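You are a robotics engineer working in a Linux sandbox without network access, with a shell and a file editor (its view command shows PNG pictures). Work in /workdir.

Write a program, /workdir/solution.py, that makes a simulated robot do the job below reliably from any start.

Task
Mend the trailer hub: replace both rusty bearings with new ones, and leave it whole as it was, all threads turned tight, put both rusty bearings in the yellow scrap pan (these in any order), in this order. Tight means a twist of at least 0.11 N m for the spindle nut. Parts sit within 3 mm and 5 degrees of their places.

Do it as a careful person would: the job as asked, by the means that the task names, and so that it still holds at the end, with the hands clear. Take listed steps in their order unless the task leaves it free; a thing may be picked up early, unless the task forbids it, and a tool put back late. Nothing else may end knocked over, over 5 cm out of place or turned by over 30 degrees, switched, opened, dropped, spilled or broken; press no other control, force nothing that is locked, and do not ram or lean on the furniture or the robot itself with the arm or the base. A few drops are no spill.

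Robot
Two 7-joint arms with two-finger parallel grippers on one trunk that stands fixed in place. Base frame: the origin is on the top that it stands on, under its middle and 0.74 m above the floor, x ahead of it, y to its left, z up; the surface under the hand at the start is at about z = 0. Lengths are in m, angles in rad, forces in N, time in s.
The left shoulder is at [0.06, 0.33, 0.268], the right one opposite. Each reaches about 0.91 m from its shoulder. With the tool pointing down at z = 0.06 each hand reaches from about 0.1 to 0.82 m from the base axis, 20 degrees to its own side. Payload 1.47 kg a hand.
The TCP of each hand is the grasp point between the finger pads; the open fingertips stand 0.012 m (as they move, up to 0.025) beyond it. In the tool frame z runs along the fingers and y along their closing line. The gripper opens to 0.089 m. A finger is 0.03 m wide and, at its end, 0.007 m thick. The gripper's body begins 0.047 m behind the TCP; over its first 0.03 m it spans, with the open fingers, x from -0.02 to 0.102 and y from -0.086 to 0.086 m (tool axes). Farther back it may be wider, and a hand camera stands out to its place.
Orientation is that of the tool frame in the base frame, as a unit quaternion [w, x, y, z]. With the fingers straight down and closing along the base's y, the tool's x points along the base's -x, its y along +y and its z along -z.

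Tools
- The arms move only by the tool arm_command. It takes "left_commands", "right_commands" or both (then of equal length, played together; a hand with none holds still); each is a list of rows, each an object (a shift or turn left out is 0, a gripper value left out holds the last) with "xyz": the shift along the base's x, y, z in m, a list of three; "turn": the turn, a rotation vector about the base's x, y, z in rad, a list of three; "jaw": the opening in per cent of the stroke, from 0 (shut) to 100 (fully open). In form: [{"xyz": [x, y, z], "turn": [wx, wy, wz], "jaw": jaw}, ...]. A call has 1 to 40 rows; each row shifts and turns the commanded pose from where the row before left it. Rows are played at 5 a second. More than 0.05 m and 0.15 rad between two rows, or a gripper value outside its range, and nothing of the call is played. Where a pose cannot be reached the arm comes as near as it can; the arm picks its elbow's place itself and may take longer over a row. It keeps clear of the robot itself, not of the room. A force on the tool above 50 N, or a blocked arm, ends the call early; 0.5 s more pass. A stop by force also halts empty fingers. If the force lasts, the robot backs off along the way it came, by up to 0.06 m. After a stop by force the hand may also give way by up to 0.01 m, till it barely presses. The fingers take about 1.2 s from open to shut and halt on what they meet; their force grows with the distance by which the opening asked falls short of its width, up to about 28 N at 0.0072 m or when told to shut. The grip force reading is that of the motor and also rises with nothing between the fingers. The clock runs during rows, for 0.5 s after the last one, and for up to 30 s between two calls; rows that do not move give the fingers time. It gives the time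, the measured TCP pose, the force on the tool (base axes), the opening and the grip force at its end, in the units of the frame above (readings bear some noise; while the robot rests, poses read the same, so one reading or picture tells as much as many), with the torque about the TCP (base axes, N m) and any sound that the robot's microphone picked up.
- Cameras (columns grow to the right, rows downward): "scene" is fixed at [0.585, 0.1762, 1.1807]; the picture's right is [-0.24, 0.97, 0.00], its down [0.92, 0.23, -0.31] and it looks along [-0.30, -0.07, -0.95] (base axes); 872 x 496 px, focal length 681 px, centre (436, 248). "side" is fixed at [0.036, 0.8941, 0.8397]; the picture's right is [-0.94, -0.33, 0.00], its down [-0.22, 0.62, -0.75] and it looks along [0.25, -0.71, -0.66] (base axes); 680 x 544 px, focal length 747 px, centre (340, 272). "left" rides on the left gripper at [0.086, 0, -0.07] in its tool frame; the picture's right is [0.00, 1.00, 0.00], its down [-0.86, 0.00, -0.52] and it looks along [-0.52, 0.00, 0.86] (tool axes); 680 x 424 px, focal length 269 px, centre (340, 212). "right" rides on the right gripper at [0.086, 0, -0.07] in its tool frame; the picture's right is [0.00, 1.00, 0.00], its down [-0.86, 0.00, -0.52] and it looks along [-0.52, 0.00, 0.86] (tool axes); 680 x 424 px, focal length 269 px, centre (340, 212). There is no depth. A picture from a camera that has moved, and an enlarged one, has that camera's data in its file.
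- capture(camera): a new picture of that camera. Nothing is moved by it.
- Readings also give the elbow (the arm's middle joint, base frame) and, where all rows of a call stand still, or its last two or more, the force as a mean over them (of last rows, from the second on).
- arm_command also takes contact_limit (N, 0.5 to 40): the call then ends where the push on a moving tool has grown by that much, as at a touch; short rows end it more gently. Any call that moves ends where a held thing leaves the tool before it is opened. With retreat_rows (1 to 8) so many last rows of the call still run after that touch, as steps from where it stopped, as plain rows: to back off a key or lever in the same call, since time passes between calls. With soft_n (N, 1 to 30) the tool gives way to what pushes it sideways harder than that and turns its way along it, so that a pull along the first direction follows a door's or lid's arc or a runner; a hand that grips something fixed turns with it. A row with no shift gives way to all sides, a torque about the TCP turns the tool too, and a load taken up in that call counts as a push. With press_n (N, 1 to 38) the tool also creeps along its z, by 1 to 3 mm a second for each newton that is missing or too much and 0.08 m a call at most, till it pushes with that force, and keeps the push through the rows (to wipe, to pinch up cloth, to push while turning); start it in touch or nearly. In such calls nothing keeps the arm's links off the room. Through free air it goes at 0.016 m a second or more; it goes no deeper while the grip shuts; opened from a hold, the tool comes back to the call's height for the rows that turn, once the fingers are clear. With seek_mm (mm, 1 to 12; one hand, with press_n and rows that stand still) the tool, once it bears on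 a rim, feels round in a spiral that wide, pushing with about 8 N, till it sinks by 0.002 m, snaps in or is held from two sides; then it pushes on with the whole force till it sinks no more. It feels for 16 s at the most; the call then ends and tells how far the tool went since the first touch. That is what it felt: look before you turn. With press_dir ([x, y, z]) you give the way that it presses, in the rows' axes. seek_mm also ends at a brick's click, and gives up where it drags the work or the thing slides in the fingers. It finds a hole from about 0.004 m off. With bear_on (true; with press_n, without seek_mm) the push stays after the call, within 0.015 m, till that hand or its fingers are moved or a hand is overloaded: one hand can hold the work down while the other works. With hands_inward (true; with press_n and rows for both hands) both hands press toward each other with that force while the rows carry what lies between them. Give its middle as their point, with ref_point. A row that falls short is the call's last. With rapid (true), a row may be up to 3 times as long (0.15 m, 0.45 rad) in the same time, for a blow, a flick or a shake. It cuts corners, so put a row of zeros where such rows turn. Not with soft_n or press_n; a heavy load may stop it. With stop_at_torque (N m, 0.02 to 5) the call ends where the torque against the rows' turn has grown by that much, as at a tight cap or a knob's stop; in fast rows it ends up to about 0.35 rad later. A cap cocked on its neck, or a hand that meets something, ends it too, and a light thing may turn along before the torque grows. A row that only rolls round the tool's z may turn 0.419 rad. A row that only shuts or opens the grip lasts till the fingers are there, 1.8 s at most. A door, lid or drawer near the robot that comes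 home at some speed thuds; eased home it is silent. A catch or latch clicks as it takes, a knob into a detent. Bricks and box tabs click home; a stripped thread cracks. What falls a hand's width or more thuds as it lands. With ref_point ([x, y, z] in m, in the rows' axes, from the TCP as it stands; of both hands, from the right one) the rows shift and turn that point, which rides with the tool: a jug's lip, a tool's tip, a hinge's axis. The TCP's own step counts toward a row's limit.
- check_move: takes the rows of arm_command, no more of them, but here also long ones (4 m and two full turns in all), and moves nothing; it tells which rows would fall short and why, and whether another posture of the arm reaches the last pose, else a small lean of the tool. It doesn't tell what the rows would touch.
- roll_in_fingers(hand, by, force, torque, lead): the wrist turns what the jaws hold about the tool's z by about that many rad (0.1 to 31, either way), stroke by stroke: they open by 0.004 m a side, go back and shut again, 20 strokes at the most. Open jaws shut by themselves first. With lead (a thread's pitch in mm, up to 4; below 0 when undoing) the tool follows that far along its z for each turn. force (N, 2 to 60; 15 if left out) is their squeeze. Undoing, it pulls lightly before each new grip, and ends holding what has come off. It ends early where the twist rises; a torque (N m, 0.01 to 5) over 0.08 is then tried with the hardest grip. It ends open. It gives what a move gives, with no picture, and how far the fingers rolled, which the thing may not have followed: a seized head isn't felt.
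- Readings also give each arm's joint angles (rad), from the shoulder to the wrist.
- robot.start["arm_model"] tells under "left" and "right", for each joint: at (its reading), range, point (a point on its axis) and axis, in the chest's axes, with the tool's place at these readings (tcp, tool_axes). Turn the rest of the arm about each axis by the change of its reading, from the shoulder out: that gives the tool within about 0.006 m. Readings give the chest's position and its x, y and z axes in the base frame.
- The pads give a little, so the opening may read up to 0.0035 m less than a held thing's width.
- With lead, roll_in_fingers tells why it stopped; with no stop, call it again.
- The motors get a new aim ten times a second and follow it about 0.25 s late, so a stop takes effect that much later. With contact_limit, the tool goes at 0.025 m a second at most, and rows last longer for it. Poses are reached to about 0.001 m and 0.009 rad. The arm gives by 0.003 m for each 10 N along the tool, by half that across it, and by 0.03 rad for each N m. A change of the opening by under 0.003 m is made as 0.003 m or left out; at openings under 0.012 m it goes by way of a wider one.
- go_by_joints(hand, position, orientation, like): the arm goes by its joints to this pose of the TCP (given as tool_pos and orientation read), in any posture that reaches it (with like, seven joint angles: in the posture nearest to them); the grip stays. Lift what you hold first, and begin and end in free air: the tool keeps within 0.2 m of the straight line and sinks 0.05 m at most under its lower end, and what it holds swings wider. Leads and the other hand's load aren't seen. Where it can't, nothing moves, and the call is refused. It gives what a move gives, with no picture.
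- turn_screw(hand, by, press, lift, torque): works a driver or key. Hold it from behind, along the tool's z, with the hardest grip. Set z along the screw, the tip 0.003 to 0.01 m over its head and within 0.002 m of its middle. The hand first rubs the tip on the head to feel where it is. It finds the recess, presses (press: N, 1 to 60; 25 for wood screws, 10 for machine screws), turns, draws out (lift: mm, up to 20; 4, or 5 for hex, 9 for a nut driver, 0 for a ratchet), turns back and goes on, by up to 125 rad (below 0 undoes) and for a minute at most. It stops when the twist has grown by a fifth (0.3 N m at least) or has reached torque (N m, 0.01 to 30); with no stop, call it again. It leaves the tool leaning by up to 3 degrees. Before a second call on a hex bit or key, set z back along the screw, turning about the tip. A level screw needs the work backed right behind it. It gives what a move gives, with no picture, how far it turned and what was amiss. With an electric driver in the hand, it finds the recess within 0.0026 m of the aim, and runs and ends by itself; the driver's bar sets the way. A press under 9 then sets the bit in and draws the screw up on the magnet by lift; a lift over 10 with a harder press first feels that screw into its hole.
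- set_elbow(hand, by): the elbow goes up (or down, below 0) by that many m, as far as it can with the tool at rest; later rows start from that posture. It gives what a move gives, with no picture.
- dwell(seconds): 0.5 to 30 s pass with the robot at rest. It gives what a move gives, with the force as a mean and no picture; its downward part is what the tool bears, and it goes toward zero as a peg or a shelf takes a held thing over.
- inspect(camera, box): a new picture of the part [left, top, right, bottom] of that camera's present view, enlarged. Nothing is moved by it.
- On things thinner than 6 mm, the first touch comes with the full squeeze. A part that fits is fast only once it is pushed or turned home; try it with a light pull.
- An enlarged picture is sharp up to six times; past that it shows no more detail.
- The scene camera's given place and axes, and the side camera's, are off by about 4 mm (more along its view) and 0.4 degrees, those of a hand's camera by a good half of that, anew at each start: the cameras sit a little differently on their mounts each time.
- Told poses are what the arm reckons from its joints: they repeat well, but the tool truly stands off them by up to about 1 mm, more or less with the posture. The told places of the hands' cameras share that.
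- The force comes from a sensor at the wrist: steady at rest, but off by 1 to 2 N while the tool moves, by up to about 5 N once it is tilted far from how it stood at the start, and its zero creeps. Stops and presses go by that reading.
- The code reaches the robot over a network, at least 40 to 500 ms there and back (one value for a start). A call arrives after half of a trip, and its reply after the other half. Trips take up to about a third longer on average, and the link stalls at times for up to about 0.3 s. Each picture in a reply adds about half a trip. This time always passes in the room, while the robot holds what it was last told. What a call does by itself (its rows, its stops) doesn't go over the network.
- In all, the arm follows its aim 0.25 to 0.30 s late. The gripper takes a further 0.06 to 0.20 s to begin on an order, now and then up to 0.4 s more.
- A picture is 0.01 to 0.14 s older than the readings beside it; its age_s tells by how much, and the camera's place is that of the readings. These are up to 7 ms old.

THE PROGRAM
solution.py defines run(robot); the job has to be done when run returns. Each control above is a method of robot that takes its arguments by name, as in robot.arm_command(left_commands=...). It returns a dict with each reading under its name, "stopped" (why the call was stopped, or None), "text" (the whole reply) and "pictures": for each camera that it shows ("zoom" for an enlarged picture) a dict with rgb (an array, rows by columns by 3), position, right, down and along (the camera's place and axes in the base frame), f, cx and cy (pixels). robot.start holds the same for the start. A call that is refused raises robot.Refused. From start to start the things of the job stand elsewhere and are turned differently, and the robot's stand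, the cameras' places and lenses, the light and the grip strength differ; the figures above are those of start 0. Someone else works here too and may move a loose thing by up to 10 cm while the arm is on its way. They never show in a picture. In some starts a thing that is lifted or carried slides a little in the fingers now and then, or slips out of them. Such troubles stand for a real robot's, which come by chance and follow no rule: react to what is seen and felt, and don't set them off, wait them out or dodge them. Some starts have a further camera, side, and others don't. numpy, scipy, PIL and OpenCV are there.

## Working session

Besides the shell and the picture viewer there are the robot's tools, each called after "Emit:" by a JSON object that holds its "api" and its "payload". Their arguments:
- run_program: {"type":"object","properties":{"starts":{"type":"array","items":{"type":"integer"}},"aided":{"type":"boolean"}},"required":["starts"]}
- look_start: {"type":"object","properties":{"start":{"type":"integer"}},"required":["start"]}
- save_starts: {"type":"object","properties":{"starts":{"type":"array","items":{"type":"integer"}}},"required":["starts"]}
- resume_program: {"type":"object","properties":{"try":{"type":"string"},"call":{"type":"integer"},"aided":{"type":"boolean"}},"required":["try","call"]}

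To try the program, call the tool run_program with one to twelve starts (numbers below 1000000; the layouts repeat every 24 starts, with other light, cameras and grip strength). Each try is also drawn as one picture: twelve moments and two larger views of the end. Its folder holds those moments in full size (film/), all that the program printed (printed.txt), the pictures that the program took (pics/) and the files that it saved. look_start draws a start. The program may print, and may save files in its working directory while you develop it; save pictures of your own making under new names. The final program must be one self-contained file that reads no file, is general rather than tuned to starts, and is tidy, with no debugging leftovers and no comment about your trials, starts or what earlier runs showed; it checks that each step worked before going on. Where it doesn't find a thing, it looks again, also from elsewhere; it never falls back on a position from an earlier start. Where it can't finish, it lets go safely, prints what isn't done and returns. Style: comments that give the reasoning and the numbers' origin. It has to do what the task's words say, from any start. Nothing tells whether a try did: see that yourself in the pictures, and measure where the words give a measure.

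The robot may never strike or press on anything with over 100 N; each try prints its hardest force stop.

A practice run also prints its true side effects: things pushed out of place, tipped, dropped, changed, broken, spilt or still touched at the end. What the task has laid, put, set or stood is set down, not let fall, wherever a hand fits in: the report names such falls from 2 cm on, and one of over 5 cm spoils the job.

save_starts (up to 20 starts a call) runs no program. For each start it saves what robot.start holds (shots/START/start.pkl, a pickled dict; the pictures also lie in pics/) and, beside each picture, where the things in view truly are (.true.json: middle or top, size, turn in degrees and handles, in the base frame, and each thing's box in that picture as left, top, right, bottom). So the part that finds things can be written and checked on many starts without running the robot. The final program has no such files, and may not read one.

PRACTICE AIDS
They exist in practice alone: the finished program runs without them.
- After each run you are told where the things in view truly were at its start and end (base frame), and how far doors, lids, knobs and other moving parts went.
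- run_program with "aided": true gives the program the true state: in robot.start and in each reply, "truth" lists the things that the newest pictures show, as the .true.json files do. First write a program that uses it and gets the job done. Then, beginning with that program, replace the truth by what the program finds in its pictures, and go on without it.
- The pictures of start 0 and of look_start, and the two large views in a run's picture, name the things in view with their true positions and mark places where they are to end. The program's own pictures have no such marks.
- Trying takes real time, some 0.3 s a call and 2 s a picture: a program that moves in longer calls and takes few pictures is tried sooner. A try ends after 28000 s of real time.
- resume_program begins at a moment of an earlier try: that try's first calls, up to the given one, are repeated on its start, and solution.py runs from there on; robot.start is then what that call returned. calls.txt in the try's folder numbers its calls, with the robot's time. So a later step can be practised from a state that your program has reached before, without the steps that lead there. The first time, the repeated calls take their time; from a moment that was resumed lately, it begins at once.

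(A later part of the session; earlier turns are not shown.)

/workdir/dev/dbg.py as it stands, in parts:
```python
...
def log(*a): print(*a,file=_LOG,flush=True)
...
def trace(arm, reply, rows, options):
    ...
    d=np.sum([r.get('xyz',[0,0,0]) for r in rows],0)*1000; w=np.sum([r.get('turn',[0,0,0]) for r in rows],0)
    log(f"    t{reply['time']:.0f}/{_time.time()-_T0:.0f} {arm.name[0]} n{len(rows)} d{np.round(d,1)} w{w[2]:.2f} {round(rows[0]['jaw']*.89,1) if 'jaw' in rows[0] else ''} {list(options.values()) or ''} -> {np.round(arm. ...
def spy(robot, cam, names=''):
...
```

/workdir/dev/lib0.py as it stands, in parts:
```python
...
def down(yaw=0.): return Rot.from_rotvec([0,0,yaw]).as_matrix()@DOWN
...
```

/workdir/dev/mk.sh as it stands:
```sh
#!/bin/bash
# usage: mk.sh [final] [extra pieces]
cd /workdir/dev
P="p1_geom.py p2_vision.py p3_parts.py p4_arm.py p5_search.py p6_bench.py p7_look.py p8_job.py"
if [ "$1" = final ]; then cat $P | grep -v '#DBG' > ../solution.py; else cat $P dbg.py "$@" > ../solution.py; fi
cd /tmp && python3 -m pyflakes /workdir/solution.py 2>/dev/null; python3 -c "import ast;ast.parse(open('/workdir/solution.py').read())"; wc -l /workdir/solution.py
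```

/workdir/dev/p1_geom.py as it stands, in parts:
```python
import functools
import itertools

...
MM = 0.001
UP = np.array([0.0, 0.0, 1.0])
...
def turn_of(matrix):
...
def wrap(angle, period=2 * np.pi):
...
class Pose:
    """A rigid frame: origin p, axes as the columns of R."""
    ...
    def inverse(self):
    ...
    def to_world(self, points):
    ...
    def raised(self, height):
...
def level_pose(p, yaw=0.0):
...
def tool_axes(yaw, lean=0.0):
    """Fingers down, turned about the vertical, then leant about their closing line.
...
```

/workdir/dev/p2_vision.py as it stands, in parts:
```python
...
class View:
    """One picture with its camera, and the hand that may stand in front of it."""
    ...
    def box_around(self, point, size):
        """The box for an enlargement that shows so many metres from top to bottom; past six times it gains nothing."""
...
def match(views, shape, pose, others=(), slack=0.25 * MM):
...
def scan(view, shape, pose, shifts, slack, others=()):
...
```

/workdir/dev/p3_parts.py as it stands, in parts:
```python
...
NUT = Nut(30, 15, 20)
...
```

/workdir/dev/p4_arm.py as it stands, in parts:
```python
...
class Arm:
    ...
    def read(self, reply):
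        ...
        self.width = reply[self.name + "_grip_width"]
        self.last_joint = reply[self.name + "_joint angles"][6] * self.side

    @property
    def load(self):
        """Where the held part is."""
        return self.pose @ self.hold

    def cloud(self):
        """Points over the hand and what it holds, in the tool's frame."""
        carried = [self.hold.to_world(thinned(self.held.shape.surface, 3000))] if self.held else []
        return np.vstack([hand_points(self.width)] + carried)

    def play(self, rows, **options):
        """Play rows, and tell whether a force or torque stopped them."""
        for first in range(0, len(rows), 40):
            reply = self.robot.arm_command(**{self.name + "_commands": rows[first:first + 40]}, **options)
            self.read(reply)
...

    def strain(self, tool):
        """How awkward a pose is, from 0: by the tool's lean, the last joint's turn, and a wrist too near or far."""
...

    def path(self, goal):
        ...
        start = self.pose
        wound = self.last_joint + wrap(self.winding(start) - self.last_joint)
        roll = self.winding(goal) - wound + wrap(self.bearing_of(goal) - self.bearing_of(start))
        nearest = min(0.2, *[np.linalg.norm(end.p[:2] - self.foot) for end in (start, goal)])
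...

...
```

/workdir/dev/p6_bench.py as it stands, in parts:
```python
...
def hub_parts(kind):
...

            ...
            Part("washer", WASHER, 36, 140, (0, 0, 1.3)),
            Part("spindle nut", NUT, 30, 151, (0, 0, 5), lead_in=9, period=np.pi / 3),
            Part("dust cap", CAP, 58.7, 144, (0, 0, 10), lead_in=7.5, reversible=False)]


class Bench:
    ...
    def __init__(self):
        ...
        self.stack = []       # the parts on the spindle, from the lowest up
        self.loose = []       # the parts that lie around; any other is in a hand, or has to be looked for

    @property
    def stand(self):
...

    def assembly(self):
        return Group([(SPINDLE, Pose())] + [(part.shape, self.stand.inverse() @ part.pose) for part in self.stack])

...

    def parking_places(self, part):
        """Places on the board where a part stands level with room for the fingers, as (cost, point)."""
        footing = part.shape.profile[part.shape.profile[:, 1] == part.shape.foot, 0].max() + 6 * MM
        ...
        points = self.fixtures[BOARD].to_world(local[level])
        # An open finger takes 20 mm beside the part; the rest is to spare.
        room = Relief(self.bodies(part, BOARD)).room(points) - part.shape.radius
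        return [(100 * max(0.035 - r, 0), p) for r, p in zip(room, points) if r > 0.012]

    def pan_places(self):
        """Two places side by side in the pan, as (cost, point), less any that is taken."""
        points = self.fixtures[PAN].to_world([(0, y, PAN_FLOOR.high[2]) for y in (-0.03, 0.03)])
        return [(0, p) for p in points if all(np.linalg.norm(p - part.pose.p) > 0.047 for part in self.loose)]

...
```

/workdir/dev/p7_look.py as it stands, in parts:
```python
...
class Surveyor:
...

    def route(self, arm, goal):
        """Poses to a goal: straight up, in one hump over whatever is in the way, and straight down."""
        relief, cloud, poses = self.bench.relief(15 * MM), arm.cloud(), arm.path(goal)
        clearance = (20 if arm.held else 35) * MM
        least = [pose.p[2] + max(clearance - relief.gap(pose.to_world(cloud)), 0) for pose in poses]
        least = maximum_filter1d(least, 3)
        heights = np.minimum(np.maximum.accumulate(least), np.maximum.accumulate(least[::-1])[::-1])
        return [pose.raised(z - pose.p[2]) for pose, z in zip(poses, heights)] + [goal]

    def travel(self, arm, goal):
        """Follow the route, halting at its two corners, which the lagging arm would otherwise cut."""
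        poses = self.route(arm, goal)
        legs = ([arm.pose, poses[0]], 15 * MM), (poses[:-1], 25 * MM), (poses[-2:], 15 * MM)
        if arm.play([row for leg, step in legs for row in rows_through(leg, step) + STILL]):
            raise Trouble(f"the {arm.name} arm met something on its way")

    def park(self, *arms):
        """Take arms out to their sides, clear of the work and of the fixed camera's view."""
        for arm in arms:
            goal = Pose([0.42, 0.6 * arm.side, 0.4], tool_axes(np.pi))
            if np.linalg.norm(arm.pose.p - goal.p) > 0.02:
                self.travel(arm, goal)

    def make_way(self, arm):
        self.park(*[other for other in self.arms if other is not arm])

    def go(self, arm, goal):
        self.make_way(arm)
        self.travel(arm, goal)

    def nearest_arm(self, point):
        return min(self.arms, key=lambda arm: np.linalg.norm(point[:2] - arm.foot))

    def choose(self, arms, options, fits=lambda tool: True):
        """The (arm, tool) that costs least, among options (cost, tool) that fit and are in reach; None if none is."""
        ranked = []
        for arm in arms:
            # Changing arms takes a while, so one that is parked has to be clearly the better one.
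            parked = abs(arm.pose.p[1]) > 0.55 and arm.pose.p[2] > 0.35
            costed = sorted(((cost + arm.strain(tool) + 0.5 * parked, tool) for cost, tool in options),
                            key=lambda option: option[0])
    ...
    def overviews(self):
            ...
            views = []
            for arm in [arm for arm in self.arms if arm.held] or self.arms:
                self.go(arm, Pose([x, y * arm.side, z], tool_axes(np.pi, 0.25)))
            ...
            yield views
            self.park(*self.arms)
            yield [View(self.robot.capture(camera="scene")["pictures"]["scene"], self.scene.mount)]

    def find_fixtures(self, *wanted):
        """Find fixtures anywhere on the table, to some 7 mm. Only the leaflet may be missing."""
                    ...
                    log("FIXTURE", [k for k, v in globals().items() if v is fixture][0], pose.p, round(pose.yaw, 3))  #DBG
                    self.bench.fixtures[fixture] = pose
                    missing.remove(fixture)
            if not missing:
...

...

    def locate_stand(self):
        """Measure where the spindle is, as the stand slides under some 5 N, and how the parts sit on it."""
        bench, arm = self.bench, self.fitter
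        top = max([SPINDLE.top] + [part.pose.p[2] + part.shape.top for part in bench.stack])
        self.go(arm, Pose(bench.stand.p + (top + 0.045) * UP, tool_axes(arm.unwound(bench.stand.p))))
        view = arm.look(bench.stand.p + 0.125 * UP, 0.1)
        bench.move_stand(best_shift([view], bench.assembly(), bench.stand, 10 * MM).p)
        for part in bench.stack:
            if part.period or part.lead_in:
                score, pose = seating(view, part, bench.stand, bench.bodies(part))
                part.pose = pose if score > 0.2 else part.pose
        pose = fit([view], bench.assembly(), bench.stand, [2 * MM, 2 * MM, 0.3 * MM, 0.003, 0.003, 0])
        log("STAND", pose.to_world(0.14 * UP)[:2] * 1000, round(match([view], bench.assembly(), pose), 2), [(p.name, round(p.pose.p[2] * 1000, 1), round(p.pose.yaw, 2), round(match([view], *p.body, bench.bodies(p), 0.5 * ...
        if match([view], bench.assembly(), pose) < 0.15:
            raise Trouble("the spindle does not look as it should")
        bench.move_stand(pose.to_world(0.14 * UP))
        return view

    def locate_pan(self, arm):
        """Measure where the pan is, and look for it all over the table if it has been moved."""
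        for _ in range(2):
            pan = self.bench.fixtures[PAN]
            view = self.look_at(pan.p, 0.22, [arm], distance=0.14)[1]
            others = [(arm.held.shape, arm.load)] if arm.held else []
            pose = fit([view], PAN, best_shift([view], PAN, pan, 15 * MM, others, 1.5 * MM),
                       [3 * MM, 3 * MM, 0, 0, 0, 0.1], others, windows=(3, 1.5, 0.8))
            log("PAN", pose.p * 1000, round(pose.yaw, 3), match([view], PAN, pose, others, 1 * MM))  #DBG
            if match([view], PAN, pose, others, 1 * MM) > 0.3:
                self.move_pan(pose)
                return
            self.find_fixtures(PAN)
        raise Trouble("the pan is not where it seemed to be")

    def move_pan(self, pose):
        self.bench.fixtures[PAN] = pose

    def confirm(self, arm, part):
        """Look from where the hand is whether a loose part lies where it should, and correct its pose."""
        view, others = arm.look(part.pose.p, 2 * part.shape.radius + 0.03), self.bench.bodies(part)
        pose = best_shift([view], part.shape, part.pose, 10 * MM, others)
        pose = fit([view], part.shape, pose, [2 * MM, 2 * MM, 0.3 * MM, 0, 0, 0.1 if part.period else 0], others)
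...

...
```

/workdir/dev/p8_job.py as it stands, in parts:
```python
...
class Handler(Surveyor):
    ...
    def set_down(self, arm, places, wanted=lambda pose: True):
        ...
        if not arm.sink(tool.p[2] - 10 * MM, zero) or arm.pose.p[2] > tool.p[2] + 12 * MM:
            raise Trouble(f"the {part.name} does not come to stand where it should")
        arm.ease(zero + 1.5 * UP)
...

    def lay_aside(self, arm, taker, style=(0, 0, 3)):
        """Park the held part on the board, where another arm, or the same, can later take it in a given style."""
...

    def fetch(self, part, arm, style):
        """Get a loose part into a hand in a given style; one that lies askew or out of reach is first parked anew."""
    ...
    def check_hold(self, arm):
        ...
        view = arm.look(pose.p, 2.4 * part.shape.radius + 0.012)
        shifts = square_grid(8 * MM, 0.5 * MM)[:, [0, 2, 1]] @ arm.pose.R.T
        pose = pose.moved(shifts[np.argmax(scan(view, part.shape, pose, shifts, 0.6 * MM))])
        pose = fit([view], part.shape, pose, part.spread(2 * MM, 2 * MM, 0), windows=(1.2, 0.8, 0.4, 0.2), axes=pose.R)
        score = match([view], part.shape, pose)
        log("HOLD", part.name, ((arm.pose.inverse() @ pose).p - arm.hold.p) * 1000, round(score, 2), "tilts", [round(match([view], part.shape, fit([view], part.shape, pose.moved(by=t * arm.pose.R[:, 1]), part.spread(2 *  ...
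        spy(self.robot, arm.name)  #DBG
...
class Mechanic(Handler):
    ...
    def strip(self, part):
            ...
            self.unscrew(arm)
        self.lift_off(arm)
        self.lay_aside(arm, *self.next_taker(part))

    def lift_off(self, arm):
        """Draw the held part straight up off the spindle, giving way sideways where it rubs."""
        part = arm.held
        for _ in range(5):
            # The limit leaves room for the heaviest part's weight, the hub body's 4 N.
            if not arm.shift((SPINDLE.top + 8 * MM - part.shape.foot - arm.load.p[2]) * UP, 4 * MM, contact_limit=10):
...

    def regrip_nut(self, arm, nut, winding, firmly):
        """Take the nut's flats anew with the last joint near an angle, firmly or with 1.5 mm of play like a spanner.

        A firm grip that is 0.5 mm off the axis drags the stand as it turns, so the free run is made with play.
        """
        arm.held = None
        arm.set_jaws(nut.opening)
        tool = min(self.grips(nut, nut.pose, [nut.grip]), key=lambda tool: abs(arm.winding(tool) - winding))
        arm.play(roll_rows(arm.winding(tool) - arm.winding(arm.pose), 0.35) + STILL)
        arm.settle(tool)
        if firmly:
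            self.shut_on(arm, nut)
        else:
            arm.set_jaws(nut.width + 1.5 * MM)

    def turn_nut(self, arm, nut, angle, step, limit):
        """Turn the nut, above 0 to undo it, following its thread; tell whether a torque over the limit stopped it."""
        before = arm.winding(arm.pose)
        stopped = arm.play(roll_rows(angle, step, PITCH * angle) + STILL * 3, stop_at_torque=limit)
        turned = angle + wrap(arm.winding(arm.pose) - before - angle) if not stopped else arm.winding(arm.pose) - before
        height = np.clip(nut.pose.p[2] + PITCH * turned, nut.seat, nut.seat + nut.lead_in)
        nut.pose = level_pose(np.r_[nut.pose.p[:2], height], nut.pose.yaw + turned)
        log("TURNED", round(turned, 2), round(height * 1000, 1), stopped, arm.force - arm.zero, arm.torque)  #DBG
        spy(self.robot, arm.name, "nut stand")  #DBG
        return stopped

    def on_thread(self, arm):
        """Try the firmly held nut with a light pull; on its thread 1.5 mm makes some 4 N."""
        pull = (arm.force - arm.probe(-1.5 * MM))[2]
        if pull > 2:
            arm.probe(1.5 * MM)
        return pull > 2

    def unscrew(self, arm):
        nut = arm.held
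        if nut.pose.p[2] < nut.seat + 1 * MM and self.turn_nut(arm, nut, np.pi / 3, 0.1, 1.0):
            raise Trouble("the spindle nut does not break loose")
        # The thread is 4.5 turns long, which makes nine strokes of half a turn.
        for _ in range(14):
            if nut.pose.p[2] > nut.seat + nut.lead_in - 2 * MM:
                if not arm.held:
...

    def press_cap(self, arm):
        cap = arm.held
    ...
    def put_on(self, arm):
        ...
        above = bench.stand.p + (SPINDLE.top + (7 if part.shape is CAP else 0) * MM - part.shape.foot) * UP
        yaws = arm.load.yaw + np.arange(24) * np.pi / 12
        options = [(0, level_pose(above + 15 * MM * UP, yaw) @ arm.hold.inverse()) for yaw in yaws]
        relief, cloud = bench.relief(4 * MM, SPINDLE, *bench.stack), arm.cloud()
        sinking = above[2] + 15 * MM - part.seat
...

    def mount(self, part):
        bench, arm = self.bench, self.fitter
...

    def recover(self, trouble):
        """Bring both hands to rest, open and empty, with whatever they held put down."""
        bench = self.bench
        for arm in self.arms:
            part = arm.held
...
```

View /workdir/pics/z.png

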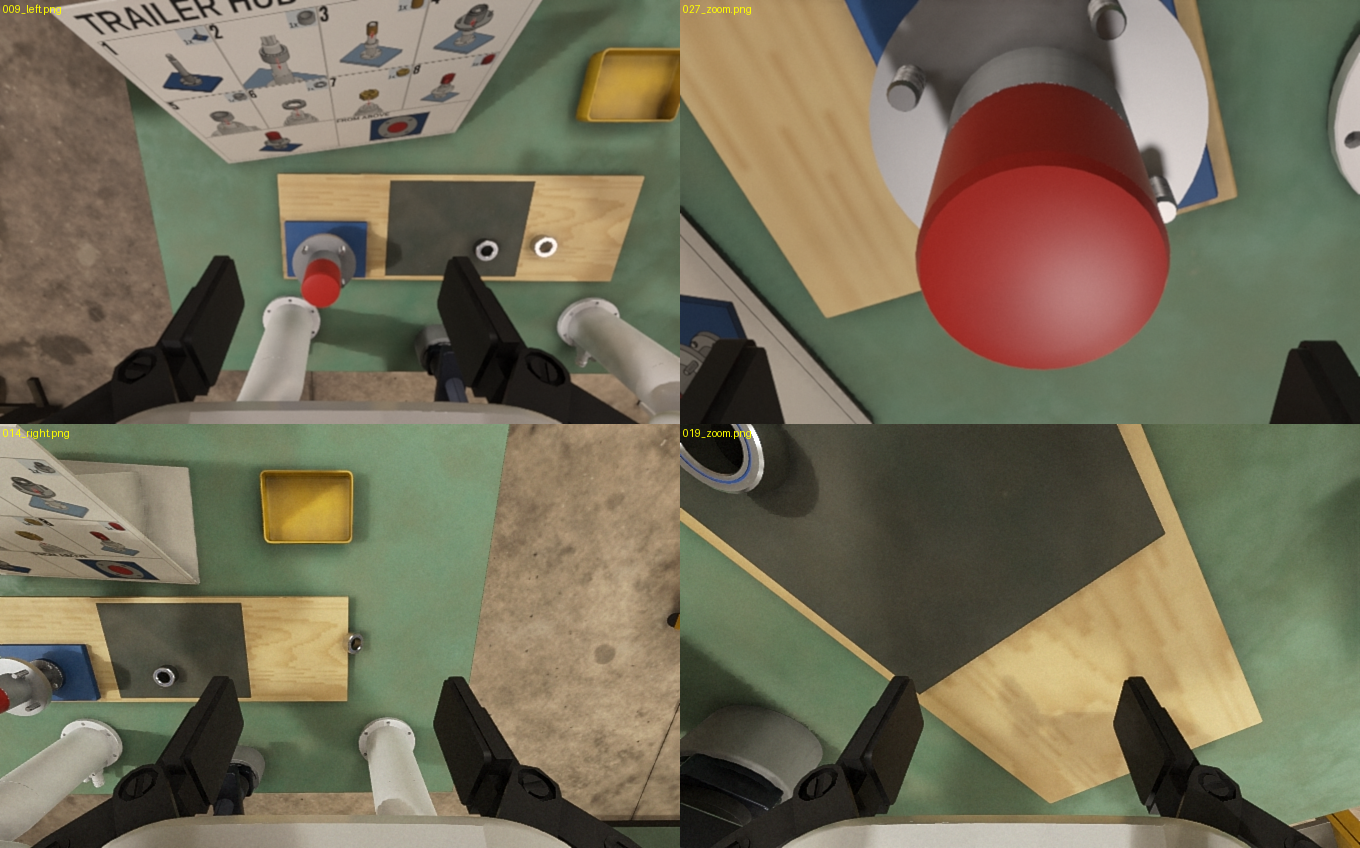

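```bash
cd /workdir && cat > dev/tr.sh <<'E'
#!/bin/bash
# tr.sh run  -> summary lines of trace
grep -v "^    t" runs/$1/trace.txt | sed 's/  */ /g; s/np.float64//g; s/\[ /[/g; s/ \]/]/g; s/\([0-9][0-9]\.[0-9]\)[0-9]\+/\1/g; s/\(0\.[0-9][0-9]\)[0-9]\+/\1/g' | cut -c1-${2:-170}
E
cat > dev/ed.py <<'E'
def sub(f, a, b, n=1):
    f='/workdir/dev/'+f; s=open(f).read()
    assert s.count(a)>=1, ('missing', f, a[:70])
    assert n is None or s.count(a)==n, ('count', s.count(a), a[:70])
    open(f,'w').write(s.replace(a,b))
def between(f, a, b, new):
    f='/workdir/dev/'+f; s=open(f).read(); i=s.index(a); j=s.index(b,i) if b else len(s)
    open(f,'w').write(s[:i]+new+s[j:])
E
python3 - <<'E'
import sys; sys.path.insert(0,'/workdir/dev')
from ed import *
sub('p1_geom.py','import functools\n','import contextlib\nimport functools\n')
# ---- arm
sub('p4_arm.py','''        self.last_joint = reply[self.name + "_joint angles"][6] * self.side
''','''        self.joints = reply[self.name + "_joint angles"]
''')
sub('p4_arm.py','''        wound = self.last_joint + wrap(self.winding(start) - self.last_joint)
''','''        wound = self.side * self.joints[6] + wrap(self.winding(start) - self.side * self.joints[6])
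''')
sub('p4_arm.py','''    def strain(self, tool):''','''    @property
    def contorted(self):
        """Whether the joints have wandered from the plain posture, by a wrist turned over or a twisted upper arm."""
        return abs(wrap(self.side * self.joints[6] - self.winding(self.pose))) > 1.2 or abs(self.joints[2]) > 1.3

    def go_by_joints(self, goal):
        """Go to a pose in the plain posture: upper arm upright, forearm level, hand down."""
        like = [-self.side * self.bearing_of(goal), 0, 0, 1.6, 0, 1.6, self.side * self.winding(goal)]
        x, y, z, w = Rotation.from_matrix(goal.R).as_quat().tolist()
        self.read(self.robot.go_by_joints(hand=self.name, position=goal.p.tolist(), orientation=[w, x, y, z],
                                          like=[float(angle) for angle in like]))
        log("  JOINTS", self.name, self.pose.p, np.array(self.joints))  #DBG

    def strain(self, tool):''')
sub('dbg.py',"""j7 {reply[arm.name+'_joint angles'][6]:.2f} el{reply[arm.name+'_elbow'][2]:.2f}""","""j{np.round(arm.joints,1)}""")
# ---- bench
sub('p6_bench.py','lead_in=9,','lead_in=8,'); sub('p6_bench.py','lead_in=7.5,','lead_in=3,')
sub('p6_bench.py','''or has to be looked for
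''','''or has to be looked for
        self.blocked = []     # places where a hand has met something unknown
''')
between('p6_bench.py','''        # An open finger takes 20 mm''','    def pan_places','''        room = Relief(self.bodies(part, BOARD)).room(points)
        for point, radius in [*reserved, *[(point, 0.06) for point in self.blocked]]:
            room = np.minimum(room, np.linalg.norm((points - point)[:, :2], axis=1) - radius)
        # An open finger takes 20 mm beside the part; the rest is to spare.
        return [(100 * max(0.03 - r, 0), p) for r, p in zip(room - part.shape.radius, points) if r > 0.012]

''')
sub('p6_bench.py','''    def parking_places(self, part):
        """Places on the board where a part stands level with room for the fingers, as (cost, point)."""''','''    def parking_places(self, part, reserved=()):
        """Places on the board where a part stands level with room for the fingers, as (cost, point).

        reserved: circles (point, radius) to keep free.
        """''')
sub('p6_bench.py','''    def assembly(self):''','''    def move_pan(self, pose):
        for part in filter(self.in_pan, self.loose):
            part.pose = pose @ self.fixtures[PAN].inverse() @ part.pose
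        self.fixtures[PAN] = pose

    def assembly(self):''')
# ---- look
between('p7_look.py','    def route(self','    def nearest_arm','''    def route(self, arm, goal):
        """Poses to a goal: straight up, in one hump over whatever is in the way, and straight down.

        Any loose part may have been moved, so the hump clears the tallest of them everywhere.
        """
        relief, cloud, poses = self.bench.relief(15 * MM), arm.cloud(), arm.path(goal)
        tallest = max([0.04] + [part.pose.p[2] + part.shape.top for part in self.bench.loose])
        relief.heights = np.maximum(relief.heights, tallest)
        clearance = (20 if arm.held else 30) * MM
        least = [pose.p[2] + max(clearance - relief.gap(pose.to_world(cloud)), 0) for pose in poses]
        least = maximum_filter1d(least, 3)
        heights = np.minimum(np.maximum.accumulate(least), np.maximum.accumulate(least[::-1])[::-1])
        return [pose.raised(z - pose.p[2]) for pose, z in zip(poses, heights)] + [goal]

    def travel(self, arm, goal):
        """Follow the route, halting at its corners, which the lagging arm would cut, and feeling the way down."""
        poses = self.route(arm, goal)
        rows = rows_through([arm.pose, poses[0]], 15 * MM) + STILL + rows_through(poses[:-1], 25 * MM) + STILL
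        if arm.play(rows) or poses[-2].p[2] > goal.p[2] + 1 * MM and arm.shift(goal.p - arm.pose.p, contact_limit=8):
            self.bench.blocked.append(arm.pose.p)
            raise Trouble(f"the {arm.name} hand met something on its way")

    def park(self, *arms):
        """Take arms out to their sides, clear of the work and of the fixed camera's view, in their plain posture."""
        for arm in arms:
            goal = Pose([0.42, 0.6 * arm.side, 0.4], tool_axes(np.pi))
            if np.linalg.norm(arm.pose.p - goal.p) < 0.02 and not arm.contorted:
                continue
            if not arm.contorted and arm.can_follow(self.route(arm, goal)):
                self.travel(arm, goal)
            else:
                # By its joints the tool may sink by 0.05 m, so it starts that far above the leaflet's 0.27 m.
                with contextlib.suppress(Trouble):
                    arm.shift(max(0.38 - arm.pose.p[2], 0) * UP, 15 * MM)
                if arm.pose.p[2] < 0.34:
                    self.travel(arm, Pose([0.38, 0.3 * arm.side, 0.38], arm.pose.R))
                arm.go_by_joints(goal)

    def make_ready(self, arm):
        """Park the other arm, and straighten this one if it is empty."""
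        self.park(*[other for other in self.arms if other is not arm])
        if arm.contorted and not arm.held:
            self.park(arm)

    def go(self, arm, goal):
        self.make_ready(arm)
        self.travel(arm, goal)

''')
sub('p7_look.py','self.make_way(arm)','self.make_ready(arm)')
sub('p7_look.py','for arm in [arm for arm in self.arms if arm.held] or self.arms:','for arm in self.arms:')
between('p7_look.py','    def locate_stand','    def confirm','''    def locate_stand(self):
        """Look at the stand from above, with the hand turned as it will be for the work there."""
        bench, arm = self.bench, self.fitter
        top = max([SPINDLE.top] + [part.pose.p[2] + part.shape.top for part in bench.stack])
        self.go(arm, Pose(bench.stand.p + (top + 0.045) * UP, tool_axes(arm.unwound(bench.stand.p))))
        view = arm.look(bench.stand.p + 0.125 * UP, 0.1)
        self.measure_stand(view)
        return view

    def measure_stand(self, view):
        """Measure where the spindle is, as the stand slides under some 5 N, and how the parts sit on it."""
        bench = self.bench
        bench.move_stand(best_shift([view], bench.assembly(), bench.stand, 10 * MM).p)
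        for _ in range(2):
            pose = fit([view], bench.assembly(), bench.stand, [2 * MM, 2 * MM, 0.3 * MM, 0.003, 0.003, 0])
            bench.move_stand(pose.to_world(0.14 * UP))
            for part in bench.stack:
                if part.period or part.lead_in:
                    score, pose = seating(view, part, bench.stand, bench.bodies(part))
                    part.pose = pose if score > 0.2 else part.pose
        log("STAND", bench.stand.p[:2] * 1000, round(match([view], bench.assembly(), bench.stand), 2), [(p.name, round(p.pose.p[2] * 1000, 1), round(p.pose.yaw, 2), round(match([view], *p.body, bench.bodies(p), 0.5 * MM), 2)) for p in bench.stack[-1:]])  #DBG
        if match([view], bench.assembly(), bench.stand) < 0.15:
            raise Trouble("the spindle does not look as it should")

    def sees_pan(self, arm):
        """Look whether the pan is within 15 mm of where it was, and if so measure its pose."""
        pan = self.bench.fixtures[PAN]
        view = self.look_at(pan.p, 0.22, [arm], distance=0.14)[1]
        others = [(arm.held.shape, arm.load)] if arm.held else []
        pose = best_shift([view], PAN, pan, 15 * MM, others, 1.5 * MM)
        pose = fit([view], PAN, pose, [3 * MM, 3 * MM, 0, 0, 0, 0.1], others, windows=(3, 1.5, 0.8))
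        log("PAN", pose.p * 1000, round(pose.yaw, 3), match([view], PAN, pose, others, 1 * MM))  #DBG
        if match([view], PAN, pose, others, 1 * MM) < 0.3:
            return False
        self.bench.move_pan(pose)
        return True

    def scene_view(self, point, size):
        self.park(*self.arms)
        reply = self.robot.inspect(camera="scene", box=self.scene.box_around(point, size))
        return View(reply["pictures"]["zoom"], self.scene.mount)

    def review(self):
        """Check by the fixed camera, which is off by up to 15 mm, that no loose part has been moved."""
        bench, moved = self.bench, []
        for part in bench.loose:
            view = self.scene_view(part.pose.p, 0.2)
            pose = best_shift([view], part.shape, part.pose, 20 * MM, slack=1 * MM)
            log("REVIEW", part.name, (pose.p - part.pose.p) * 1000, round(match([view], part.shape, pose, slack=0.8 * MM), 2))  #DBG
            if match([view], part.shape, pose, slack=0.8 * MM) < 0.3:
                moved.append(part)
        for part in moved:
            bench.forget(part)
            self.search(part)
        bench.blocked.clear()

''')
sub('p7_look.py','''                    self.park(*self.arms)
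                    reply = self.robot.inspect(camera="scene", box=self.scene.box_around(tile, 0.32))
                    view = View(reply["pictures"]["zoom"], self.scene.mount)
''','''                    view = self.scene_view(tile, 0.32)
''')
# ---- job
sub('p8_job.py','''            raise Trouble(f"the {part.name} does not come to stand where it should")''','''            self.bench.blocked.append(arm.pose.p)
            raise Trouble(f"the {part.name} does not come to stand where it should")''')
between('p8_job.py','    def lay_aside','    def fetch','''    def parking_places(self, part, taker):
        """Places on the board as (cost, point), best where the taker reaches them easily.

        The hub body needs much room, so its place is kept free while it is still on the spindle.
        """
        reserved = [(point, HUB.radius) for hub in self.bench.stack if hub.shape is HUB and hub is not part
                    for _, point in self.parking_places(hub, self.fitter)[:1]]
        places = [(cost + taker.strain(Pose(point, tool_axes(taker.unwound(point))))
                   + np.linalg.norm(point - self.bench.stand.p), point)
                  for cost, point in self.bench.parking_places(part, reserved)]
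        return sorted(places, key=lambda place: place[0])

    def lay_aside(self, arm, taker, style):
        """Park the held part on the board, where another arm, or the same, can later take it in a given style."""
        part = arm.held
        has_room = self.room_test(part)
        self.set_down(arm, self.parking_places(part, taker), lambda pose: any(
            taker.strain(tool) < 2 and has_room(tool) for tool in self.grips(part, pose, [style])))

''')
sub('p8_job.py','''        shifts = square_grid(8 * MM, 0.5 * MM)[:, [0, 2, 1]] @ arm.pose.R.T
        pose = pose.moved(shifts[np.argmax(scan(view, part.shape, pose, shifts, 0.6 * MM))])''','''        slides, aside = np.arange(-10, 11) * MM, np.arange(-2, 3) * MM
        shifts = np.array(list(itertools.product(slides, aside, slides))) @ arm.pose.R.T
        pose = pose.moved(shifts[np.argmax(scan(view, part.shape, pose, shifts, 0.6 * MM))])''')
sub('p8_job.py','''"tilts", [round(match([view], part.shape, fit([view], part.shape, pose.moved(by=t * arm.pose.R[:, 1]), part.spread(2 * MM, 2 * MM, 0), windows=(.8, .4, .2), axes=pose.R)), 2) for t in (-.16, -.08, -.04, .04, .08, .16)], ''','''"tilt", round(turn_of(fit([view], part.shape, pose, part.spread(2 * MM, 2 * MM, 0.1), windows=(.8, .4, .2), axes=pose.R).R @ pose.R.T) @ arm.pose.R[:, 1], 3), ''')
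sub('p8_job.py','''        self.lift_off(arm)
        self.lay_aside''','''        self.lift_off(arm)
        if part.shape is CAP:
            # The told poses err by up to 1 mm as the wrist rolls, and so does the calibration. What the fingers
            # hold is truly midway between them, which sets the camera right along their closing line.
            self.check_hold(arm)
            arm.mount.error[0] -= arm.hold.p[1]
            arm.hold.p[1] = 0
        self.lay_aside''')
between('p8_job.py','    def regrip_nut','    def press_cap','''    def regrip_nut(self, arm, nut, winding, firmly):
        """Take the nut's flats anew with the last joint near an angle, firmly or with 1.5 mm of play like a spanner.

        A firm grip that is 1 mm off the axis drags the stand as it turns, so the free run is made with play.
        """
        def line_up():
            tool = min(self.grips(nut, nut.pose, [nut.grip]), key=lambda tool: abs(arm.winding(tool) - winding))
            arm.play(roll_rows(arm.winding(tool) - arm.winding(arm.pose), 0.35) + STILL)
            arm.settle(tool)

        arm.held = None
        arm.set_jaws(nut.opening)
        line_up()
        if firmly:
            self.measure_stand(arm.look(nut.pose.p, 0.07))
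            line_up()
            self.shut_on(arm, nut)
        else:
            arm.set_jaws(nut.width + 1.5 * MM)

    def turn_nut(self, arm, nut, angle, step, limit):
        """Turn the nut, above 0 to undo it, following its thread; tell whether a torque over the limit stopped it."""
        before = arm.winding(arm.pose)
        stopped = arm.play(roll_rows(angle, step, PITCH * angle) + STILL * 3, stop_at_torque=limit)
        turned = arm.winding(arm.pose) - before
        if arm.held:
            arm.ease(arm.zero, (1, 1, 0))
        else:
            turned -= np.clip(turned, -0.17, 0.17)   # the play lets the nut lag by some 10 degrees
        height = np.clip(nut.pose.p[2] + PITCH * turned, nut.seat, nut.seat + nut.lead_in)
        nut.pose = level_pose(np.r_[nut.pose.p[:2], height], nut.pose.yaw + turned)
        log("TURNED", round(turned, 2), round(height * 1000, 1), stopped, arm.force - arm.zero, arm.torque[2])  #DBG
        return stopped

    def on_thread(self, arm):
        """Try the firmly held nut with a light pull: 3 mm make some 6 N on its thread, and else lift it."""
        pull = (arm.zero - arm.probe(-3 * MM))[2]
        log("ON THREAD?", pull)  #DBG
        if pull > 2.5:
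            arm.ease(arm.zero)
        return pull > 2.5

    def unscrew(self, arm):
        nut = arm.held
        if nut.pose.p[2] < nut.seat + 2 * MM and self.turn_nut(arm, nut, np.pi / 3, 0.1, 1.0):
            raise Trouble("the spindle nut does not break loose")
        # The thread is four turns long, which makes nine strokes.
        for _ in range(16):
            if nut.pose.p[2] > nut.seat + nut.lead_in - 0.3 * MM:
                if not arm.held:
                    self.regrip_nut(arm, nut, 0.0, firmly=True)
                if not self.on_thread(arm):
                    return
            self.regrip_nut(arm, nut, -np.pi / 2, firmly=False)
            self.turn_nut(arm, nut, np.pi, 0.25, 0.3)
        raise Trouble("the spindle nut does not come off its thread")

    def start_thread(self, arm, nut):
        """Turn the nut by a third of a turn, gripped firmly and lightly pressed, until it holds against a pull."""
        for _ in range(5):
            for _ in range(2):
                self.turn_nut(arm, nut, -np.pi / 3, 0.1, 0.12)
            arm.ease(arm.zero)
            if self.on_thread(arm):
                return
            arm.sink(arm.pose.p[2] - 8 * MM, arm.zero)
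            self.regrip_nut(arm, nut, np.pi / 3, firmly=True)
            arm.probe(1.5 * MM)
        raise Trouble("the spindle nut does not take its thread")

    def screw_on(self, arm):
        """Run the nut down with play, and turn it home slowly with a firm grip."""
        nut, firmly = arm.held, False
        if nut.pose.p[2] > nut.seat + nut.lead_in - 2 * MM:
            self.start_thread(arm, nut)
        for _ in range(30):
            self.regrip_nut(arm, nut, np.pi / 6 if firmly else np.pi / 2, firmly)
            if not firmly:
                firmly = self.turn_nut(arm, nut, -np.pi, 0.15, 0.08) or nut.pose.p[2] < nut.seat + 0.1 * MM
            elif self.turn_nut(arm, nut, -np.pi / 3, 0.025, 0.12) and self.tighten(arm, nut):
                return
            else:
                firmly = nut.pose.p[2] < nut.seat + 1.2 * MM
        raise Trouble("the spindle nut does not come tight")

    def tighten(self, arm, nut):
        """Creep up to a twist of 0.2 N m, read at rest: safely over the 0.11 asked, and about what the nut had."""
        for _ in range(12):
            arm.play(roll_rows(-0.015, 0.02) + STILL * 3)
            log("TIGHTEN", arm.torque[2], arm.force - arm.zero, round(heading(arm.pose), 3))  #DBG
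            if arm.torque[2] > 0.2:
                return True
        return False

''')
between('p8_job.py','''        yaws = arm.load.yaw + np.arange(24)''','''        relief, cloud = bench.relief(4 * MM, SPINDLE''','''        turns = np.arange(0, 2 * np.pi - 0.01, np.pi / 2 if part.shape is HUB else np.pi / 12)
        yaws = (bench.fixtures[PLATE].yaw if part.shape is HUB else arm.load.yaw) + turns
        options = [(float(part.shape is HUB and by > 0), level_pose(above + 15 * MM * UP, yaw) @ arm.hold.inverse())
                   for by, yaw in zip(turns, yaws)]
''')
between('p8_job.py','    def mount(self','    def recover','''    def insert(self, arm):
        """Let the held part down the spindle until it bears, which it has to do at its seat or its lead-in."""
        bench, part = self.bench, arm.held
        height, arm.zero = part.seat + part.lead_in, arm.rest()
        bears = arm.sink(arm.pose.p[2] - arm.load.p[2] + height - 4 * MM, arm.zero)
        log("SANK", part.name, bears, round((arm.load.p[2] - part.seat) * 1000, 1))  #DBG
        if not bears or arm.load.p[2] > height + 1.5 * MM:
            raise Trouble(f"the {part.name} does not go down to its seat")
        part.pose = level_pose(bench.stand.p + height * UP, arm.load.yaw)
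        bench.stack.append(part)

    def mount(self, part):
        bench, arm = self.bench, self.fitter
        self.locate_stand()
        if part not in bench.stack:
            self.fetch(part, arm, part.grip)
            self.put_on(arm)
            self.insert(arm)
        elif part.lead_in:
            self.take_on_spindle(part)
        if part.shape is NUT:
            self.screw_on(arm)
        if part.shape is CAP:
            self.press_cap(arm)
        if arm.held:
            arm.ease(arm.zero + 1.5 * UP)
            self.let_go(arm)
        view = self.locate_stand()
        if match([view], *part.body, bench.bodies(part), 0.5 * MM) < 0.25 or part.pose.p[2] > part.seat + 1.6 * MM:
            raise Trouble(f"the {part.name} does not show on its seat")

    def scrap(self, part):
        bench = self.bench
        arm, style = self.next_taker(part)
        if not self.sees_pan(arm):
            self.find_fixtures(PAN)
            if not self.sees_pan(arm):
                raise Trouble("the pan is not where it seemed to be")
        if bench.in_pan(part):
            self.confirm(self.look_at(part.pose.p, 0.1, [arm])[0], part)
            return
        self.fetch(part, arm, style)
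        if not self.sees_pan(arm):
            raise Trouble("the pan has been moved")
        self.set_down(arm, bench.pan_places())

''')
sub('p8_job.py','''                self.lay_aside(arm, *self.next_taker(part))

    def look_on_spindle''','''                self.lay_aside(arm, *self.next_taker(part))
        if not isinstance(trouble, Slipped):
            self.review()

    def look_on_spindle''')
sub('p7_look.py','''                    self.bench.fixtures[fixture] = pose
''','''                    if fixture is PAN and PAN in self.bench.fixtures:
                        self.bench.move_pan(pose)
                    self.bench.fixtures[fixture] = pose
''')
E
dev/mk.sh
```

```text
1799 /workdir/solution.py
```

Emit:
{"api": "run_program", "payload": {"starts": [26,27,28,29,30,1,34,35], "aided": true}}

```text
start 26: the program ran to its end; ended at 1484 s after 857 calls; force stops 0; side effects: none; picture: runs/027_start26/film.png
truly, at the start (base frame, m): new blue bearing middle [0.328, -0.108, 0.026], turned -158.0 degrees; new blue bearing middle [0.208, -0.092, 0.026], turned 151.0 degrees; hub body middle [0.24, 0.25, 0.1], turned -90.0 degrees; dust cap middle [0.24, 0.25, 0.144], turned -90.0 degrees; yellow scrap pan inside top [0.54, -0.27, 0.004], turned -90.0 degrees; axle stand middle [0.24, 0.25, 0.085], turned -90.0 degrees; hub leaflet middle [0.544, 0.214, 0.133], turned -85.0 degrees; hub board middle [0.28, 0.0, 0.009], turned -90.0 degrees; yellow scrap pan middle [0.54, -0.27, 0.014], turned -90.0 degrees
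truly, at the end (base frame, m): new blue bearing middle [0.239, 0.25, 0.128], turned -115.0 degrees; new blue bearing middle [0.24, 0.25, 0.076], turned -75.0 degrees; hub body middle [0.239, 0.251, 0.1], turned -92.0 degrees; thrust washer middle [0.239, 0.251, 0.14], turned -63.0 degrees; spindle nut middle [0.239, 0.25, 0.15], turned -67.0 degrees; dust cap middle [0.239, 0.251, 0.144], turned -60.0 degrees; rusty bearing middle [0.542, -0.24, 0.013], turned -30.0 degrees; rusty bearing middle [0.541, -0.3, 0.013], turned -75.0 degrees; yellow scrap pan inside top [0.54, -0.27, 0.004], turned -90.0 degrees
The hub is mended and both rusty bearings are in the pan.

start 27: the program ran to its end; ended at 1575 s after 850 calls; force stops 0; side effects: none; picture: runs/027_start27/film.png
truly, at the start (base frame, m): new blue bearing middle [0.301, -0.25, 0.019], turned 41.0 degrees; new blue bearing middle [0.236, 0.12, 0.026], turned 89.0 degrees; hub body middle [0.24, 0.35, 0.1], turned -90.0 degrees; dust cap middle [0.24, 0.35, 0.144], turned -90.0 degrees; yellow scrap pan inside top [0.54, -0.17, 0.004], turned -90.0 degrees; yellow scrap pan middle [0.54, -0.17, 0.014], turned -90.0 degrees; axle stand middle [0.24, 0.35, 0.085], turned -90.0 degrees; hub leaflet middle [0.519, 0.245, 0.133], turned -93.0 degrees; hub board middle [0.28, 0.1, 0.009], turned -90.0 degrees
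truly, at the end (base frame, m): new blue bearing middle [0.241, 0.349, 0.128], turned 180.0 degrees; new blue bearing middle [0.241, 0.35, 0.076], turned 165.0 degrees; hub body middle [0.241, 0.349, 0.1], turned -89.0 degrees; thrust washer middle [0.241, 0.35, 0.14], turned -59.0 degrees; spindle nut middle [0.241, 0.35, 0.151], turned 93.0 degrees; dust cap middle [0.241, 0.349, 0.144], turned -45.0 degrees; rusty bearing middle [0.54, -0.139, 0.013], turned 135.0 degrees; rusty bearing middle [0.54, -0.199, 0.013], turned -105.0 degrees; yellow scrap pan inside top [0.54, -0.17, 0.004], turned -90.0 degrees
Trouble: the left hand fell short of its place.
The hub is mended and both rusty bearings are in the pan.

start 28: the program ran to its end; ended at 999 s after 410 calls; force stops 4, the hardest at 61 N; side effects: none; picture: runs/027_start28/film.png
truly, at the start (base frame, m): new blue bearing middle [0.324, -0.109, 0.026], turned 103.0 degrees; new blue bearing middle [0.159, -0.278, 0.018], turned 17.0 degrees; hub body middle [0.24, 0.25, 0.1], turned -90.0 degrees; dust cap middle [0.24, 0.25, 0.144], turned -90.0 degrees; yellow scrap pan inside top [0.54, -0.27, 0.004], turned -90.0 degrees; hub leaflet middle [0.514, 0.078, 0.133], turned -88.0 degrees; axle stand middle [0.24, 0.25, 0.085], turned -90.0 degrees; hub board middle [0.28, 0.0, 0.009], turned -90.0 degrees; yellow scrap pan middle [0.54, -0.27, 0.014], turned -90.0 degrees; charger switch middle [0.88, 0.102, 0.387], turned to -0.0 degrees (shut 0.0, open 50.0)
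truly, at the end (base frame, m): new blue bearing middle [0.324, -0.109, 0.026], turned 103.0 degrees; new blue bearing middle [0.159, -0.278, 0.018], turned 17.0 degrees; hub body middle [0.24, 0.25, 0.1], turned -90.0 degrees; dust cap middle [0.24, 0.25, 0.144], turned -90.0 degrees; yellow scrap pan inside top [0.54, -0.27, 0.004], turned -90.0 degrees
truly, parts that move: charger switch turns from 0 (shut) to 50 (open) degrees: -0 at the start, -0 to -0 on the way, -0 at the end
Giving up: the new outer bearing is not to be found.
Not done: finding the new outer bearing; taking the dust cap off; taking the spindle nut off; taking the washer off; taking the rusty outer bearing off; taking the hub body off; taking the spacer off; taking the rusty inner bearing off; fitting the new inner bearing; fitting the spacer; fitting the hub body; fitting the new outer bearing; fitting the washer; fitting the spindle nut; fitting the dust cap; putting the rusty inner bearing in the pan; putting the rusty outer bearing in the pan; drawing the hands back

start 29: the program ran to its end; ended at 1915 s after 990 calls; force stops 0; side effects: none; picture: runs/027_start29/film.png
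truly, at the start (base frame, m): new blue bearing middle [0.162, -0.064, 0.02], turned 101.0 degrees; new blue bearing middle [0.259, -0.083, 0.026], turned 110.0 degrees; hub body middle [0.24, 0.25, 0.1], turned -90.0 degrees; dust cap middle [0.24, 0.25, 0.144], turned -90.0 degrees; yellow scrap pan inside top [0.54, -0.27, 0.004], turned -90.0 degrees; axle stand middle [0.24, 0.25, 0.085], turned -90.0 degrees; hub leaflet middle [0.548, 0.173, 0.133], turned -103.0 degrees
truly, at the end (base frame, m): new blue bearing middle [0.242, 0.25, 0.076], turned -17.0 degrees; new blue bearing middle [0.242, 0.25, 0.128], turned 157.0 degrees; hub body middle [0.242, 0.25, 0.1], turned -93.0 degrees; thrust washer middle [0.242, 0.25, 0.14], turned -98.0 degrees; spindle nut middle [0.242, 0.25, 0.15], turned -77.0 degrees; dust cap middle [0.242, 0.25, 0.145], turned -72.0 degrees; rusty bearing middle [0.541, -0.237, 0.013], turned -30.0 degrees; rusty bearing middle [0.54, -0.298, 0.013], turned -58.0 degrees; yellow scrap pan inside top [0.54, -0.27, 0.004], turned -90.0 degrees
Trouble: the spacer left the fingers.
Trouble: the spacer left the fingers.
Trouble: the new outer bearing is not where it was.
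The hub is mended and both rusty bearings are in the pan.

start 30: the program ran to its end; ended at 1687 s after 697 calls; force stops 1, the hardest at 50 N; side effects: none; picture: runs/027_start30/film.png
truly, at the start (base frame, m): new blue bearing middle [0.187, -0.325, 0.024], turned 75.0 degrees; new blue bearing middle [0.316, -0.216, 0.024], turned -128.0 degrees; hub body middle [0.24, 0.25, 0.1], turned -90.0 degrees; dust cap middle [0.24, 0.25, 0.144], turned -90.0 degrees; yellow scrap pan inside top [0.54, -0.27, 0.004], turned -90.0 degrees; axle stand middle [0.24, 0.25, 0.085], turned -90.0 degrees; hub leaflet middle [0.551, 0.205, 0.133], turned -97.0 degrees; hub board middle [0.28, 0.0, 0.009], turned -90.0 degrees
truly, at the end (base frame, m): new blue bearing middle [0.187, -0.325, 0.024], turned 75.0 degrees; new blue bearing middle [0.316, -0.216, 0.024], turned -128.0 degrees; hub body middle [0.239, 0.249, 0.1], turned -90.0 degrees; thrust washer middle [0.239, 0.25, 0.14], turned -90.0 degrees; spindle nut middle [0.239, 0.25, 0.159], turned -49.0 degrees; dust cap middle [0.343, 0.016, 0.042], turned -89.0 degrees; rusty bearing middle [0.239, 0.25, 0.128], turned -90.0 degrees; yellow scrap pan inside top [0.54, -0.27, 0.004], turned -90.0 degrees; hub board middle [0.28, 0.0, 0.009], turned -90.0 degrees; axle stand middle [0.239, 0.25, 0.085], turned -90.0 degrees; yellow scrap pan middle [0.54, -0.27, 0.014], turned -90.0 degrees
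truly, parts that move: charger switch turns from 0 (shut) to 50 (open) degrees: -0 at the start, -0 to -0 on the way, -0 at the end
Trouble: the spindle nut left the fingers.
Giving up: the spindle nut is not to be found.
Not done: taking the spindle nut off; taking the washer off; taking the rusty outer bearing off; taking the hub body off; taking the spacer off; taking the rusty inner bearing off; fitting the new inner bearing; fitting the spacer; fitting the hub body; fitting the new outer bearing; fitting the washer; fitting the spindle nut; fitting the dust cap; putting the rusty inner bearing in the pan; putting the rusty outer bearing in the pan; drawing the hands back

start 1: the program ran to its end; ended at 1758 s after 938 calls; force stops 2, the hardest at 57 N; side effects: none; picture: runs/027_start1/film.png
truly, at the start (base frame, m): new blue bearing middle [0.254, -0.175, 0.024], turned 45.0 degrees; new blue bearing middle [0.246, -0.062, 0.026], turned 108.0 degrees; hub body middle [0.24, 0.25, 0.1], turned -90.0 degrees; dust cap middle [0.24, 0.25, 0.144], turned -90.0 degrees; yellow scrap pan inside top [0.54, -0.27, 0.004], turned -90.0 degrees; hub leaflet middle [0.532, 0.238, 0.133], turned -82.0 degrees; axle stand middle [0.24, 0.25, 0.085], turned -90.0 degrees; hub board middle [0.28, 0.0, 0.009], turned -90.0 degrees
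truly, at the end (base frame, m): new blue bearing middle [0.24, 0.25, 0.128], turned 85.0 degrees; new blue bearing middle [0.241, 0.25, 0.076], turned 60.0 degrees; hub body middle [0.24, 0.251, 0.1], turned -91.0 degrees; thrust washer middle [0.24, 0.251, 0.14], turned -91.0 degrees; spindle nut middle [0.24, 0.251, 0.15], turned -115.0 degrees; dust cap middle [0.24, 0.251, 0.144], turned -59.0 degrees; rusty bearing middle [0.54, -0.239, 0.013], turned -15.0 degrees; rusty bearing middle [0.541, -0.298, 0.013], turned -63.0 degrees; yellow scrap pan inside top [0.54, -0.27, 0.004], turned -90.0 degrees
truly, parts that move: charger switch turns from 0 (shut) to 50 (open) degrees: -0 at the start, -0 to -0 on the way, -0 at the end
Trouble: the washer left the fingers.
Trouble: the new outer bearing left the fingers.
The hub is mended and both rusty bearings are in the pan.

start 34: the program ran to its end; ended at 1747 s after 908 calls; force stops 4, the hardest at 60 N; side effects: none; picture: runs/027_start34/film.png
truly, at the start (base frame, m): new blue bearing middle [0.305, -0.317, 0.024], turned 161.0 degrees; new blue bearing middle [0.333, -0.143, 0.026], turned 137.0 degrees; hub body middle [0.24, 0.25, 0.1], turned -90.0 degrees; dust cap middle [0.24, 0.25, 0.144], turned -90.0 degrees; yellow scrap pan inside top [0.54, -0.27, 0.004], turned -90.0 degrees; hub board middle [0.28, 0.0, 0.009], turned -90.0 degrees; hub leaflet middle [0.513, 0.175, 0.133], turned -90.0 degrees; yellow scrap pan middle [0.54, -0.27, 0.014], turned -90.0 degrees; axle stand middle [0.24, 0.25, 0.085], turned -90.0 degrees
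truly, at the end (base frame, m): new blue bearing middle [0.24, 0.251, 0.128], turned -143.0 degrees; new blue bearing middle [0.24, 0.251, 0.076], turned 101.0 degrees; hub body middle [0.239, 0.251, 0.1], turned -92.0 degrees; thrust washer middle [0.24, 0.251, 0.14], turned -51.0 degrees; spindle nut middle [0.239, 0.251, 0.15], turned -72.0 degrees; dust cap middle [0.239, 0.251, 0.145], turned -75.0 degrees; rusty bearing middle [0.542, -0.239, 0.013], turned -59.0 degrees; rusty bearing middle [0.541, -0.3, 0.013], turned -75.0 degrees; yellow scrap pan inside top [0.54, -0.27, 0.004], turned -90.0 degrees
truly, parts that move: charger switch turns from 0 (shut) to 50 (open) degrees: -0 at the start, -0 to -0 on the way, -0 at the end
Trouble: the new inner bearing left the fingers.
Trouble: the rusty inner bearing left the fingers.
The hub is mended and both rusty bearings are in the pan.

start 35: the program ran to its end; ended at 843 s after 388 calls; force stops 2, the hardest at 94 N; side effects: none; picture: runs/027_start35/film.png
truly, at the start (base frame, m): new blue bearing middle [0.254, -0.128, 0.026], turned -29.0 degrees; new blue bearing middle [0.16, -0.234, 0.019], turned 76.0 degrees; hub body middle [0.24, 0.25, 0.1], turned -90.0 degrees; dust cap middle [0.24, 0.25, 0.144], turned -90.0 degrees; yellow scrap pan inside top [0.54, -0.27, 0.004], turned -90.0 degrees; hub board middle [0.28, 0.0, 0.009], turned -90.0 degrees; yellow scrap pan middle [0.54, -0.27, 0.014], turned -90.0 degrees; hub leaflet middle [0.559, 0.22, 0.133], turned -97.0 degrees
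truly, at the end (base frame, m): new blue bearing middle [0.254, -0.128, 0.026], turned -29.0 degrees; new blue bearing middle [0.16, -0.234, 0.019], turned 76.0 degrees; hub body middle [0.24, 0.25, 0.1], turned -90.0 degrees; dust cap middle [0.24, 0.25, 0.144], turned -90.0 degrees; yellow scrap pan inside top [0.54, -0.27, 0.004], turned -90.0 degrees; hub leaflet middle [0.559, 0.22, 0.133], turned -97.0 degrees
Giving up: the new outer bearing is not to be found.
Not done: finding the new outer bearing; taking the dust cap off; taking the spindle nut off; taking the washer off; taking the rusty outer bearing off; taking the hub body off; taking the spacer off; taking the rusty inner bearing off; fitting the new inner bearing; fitting the spacer; fitting the hub body; fitting the new outer bearing; fitting the washer; fitting the spindle nut; fitting the dust cap; putting the rusty inner bearing in the pan; putting the rusty outer bearing in the pan; drawing the hands back
```

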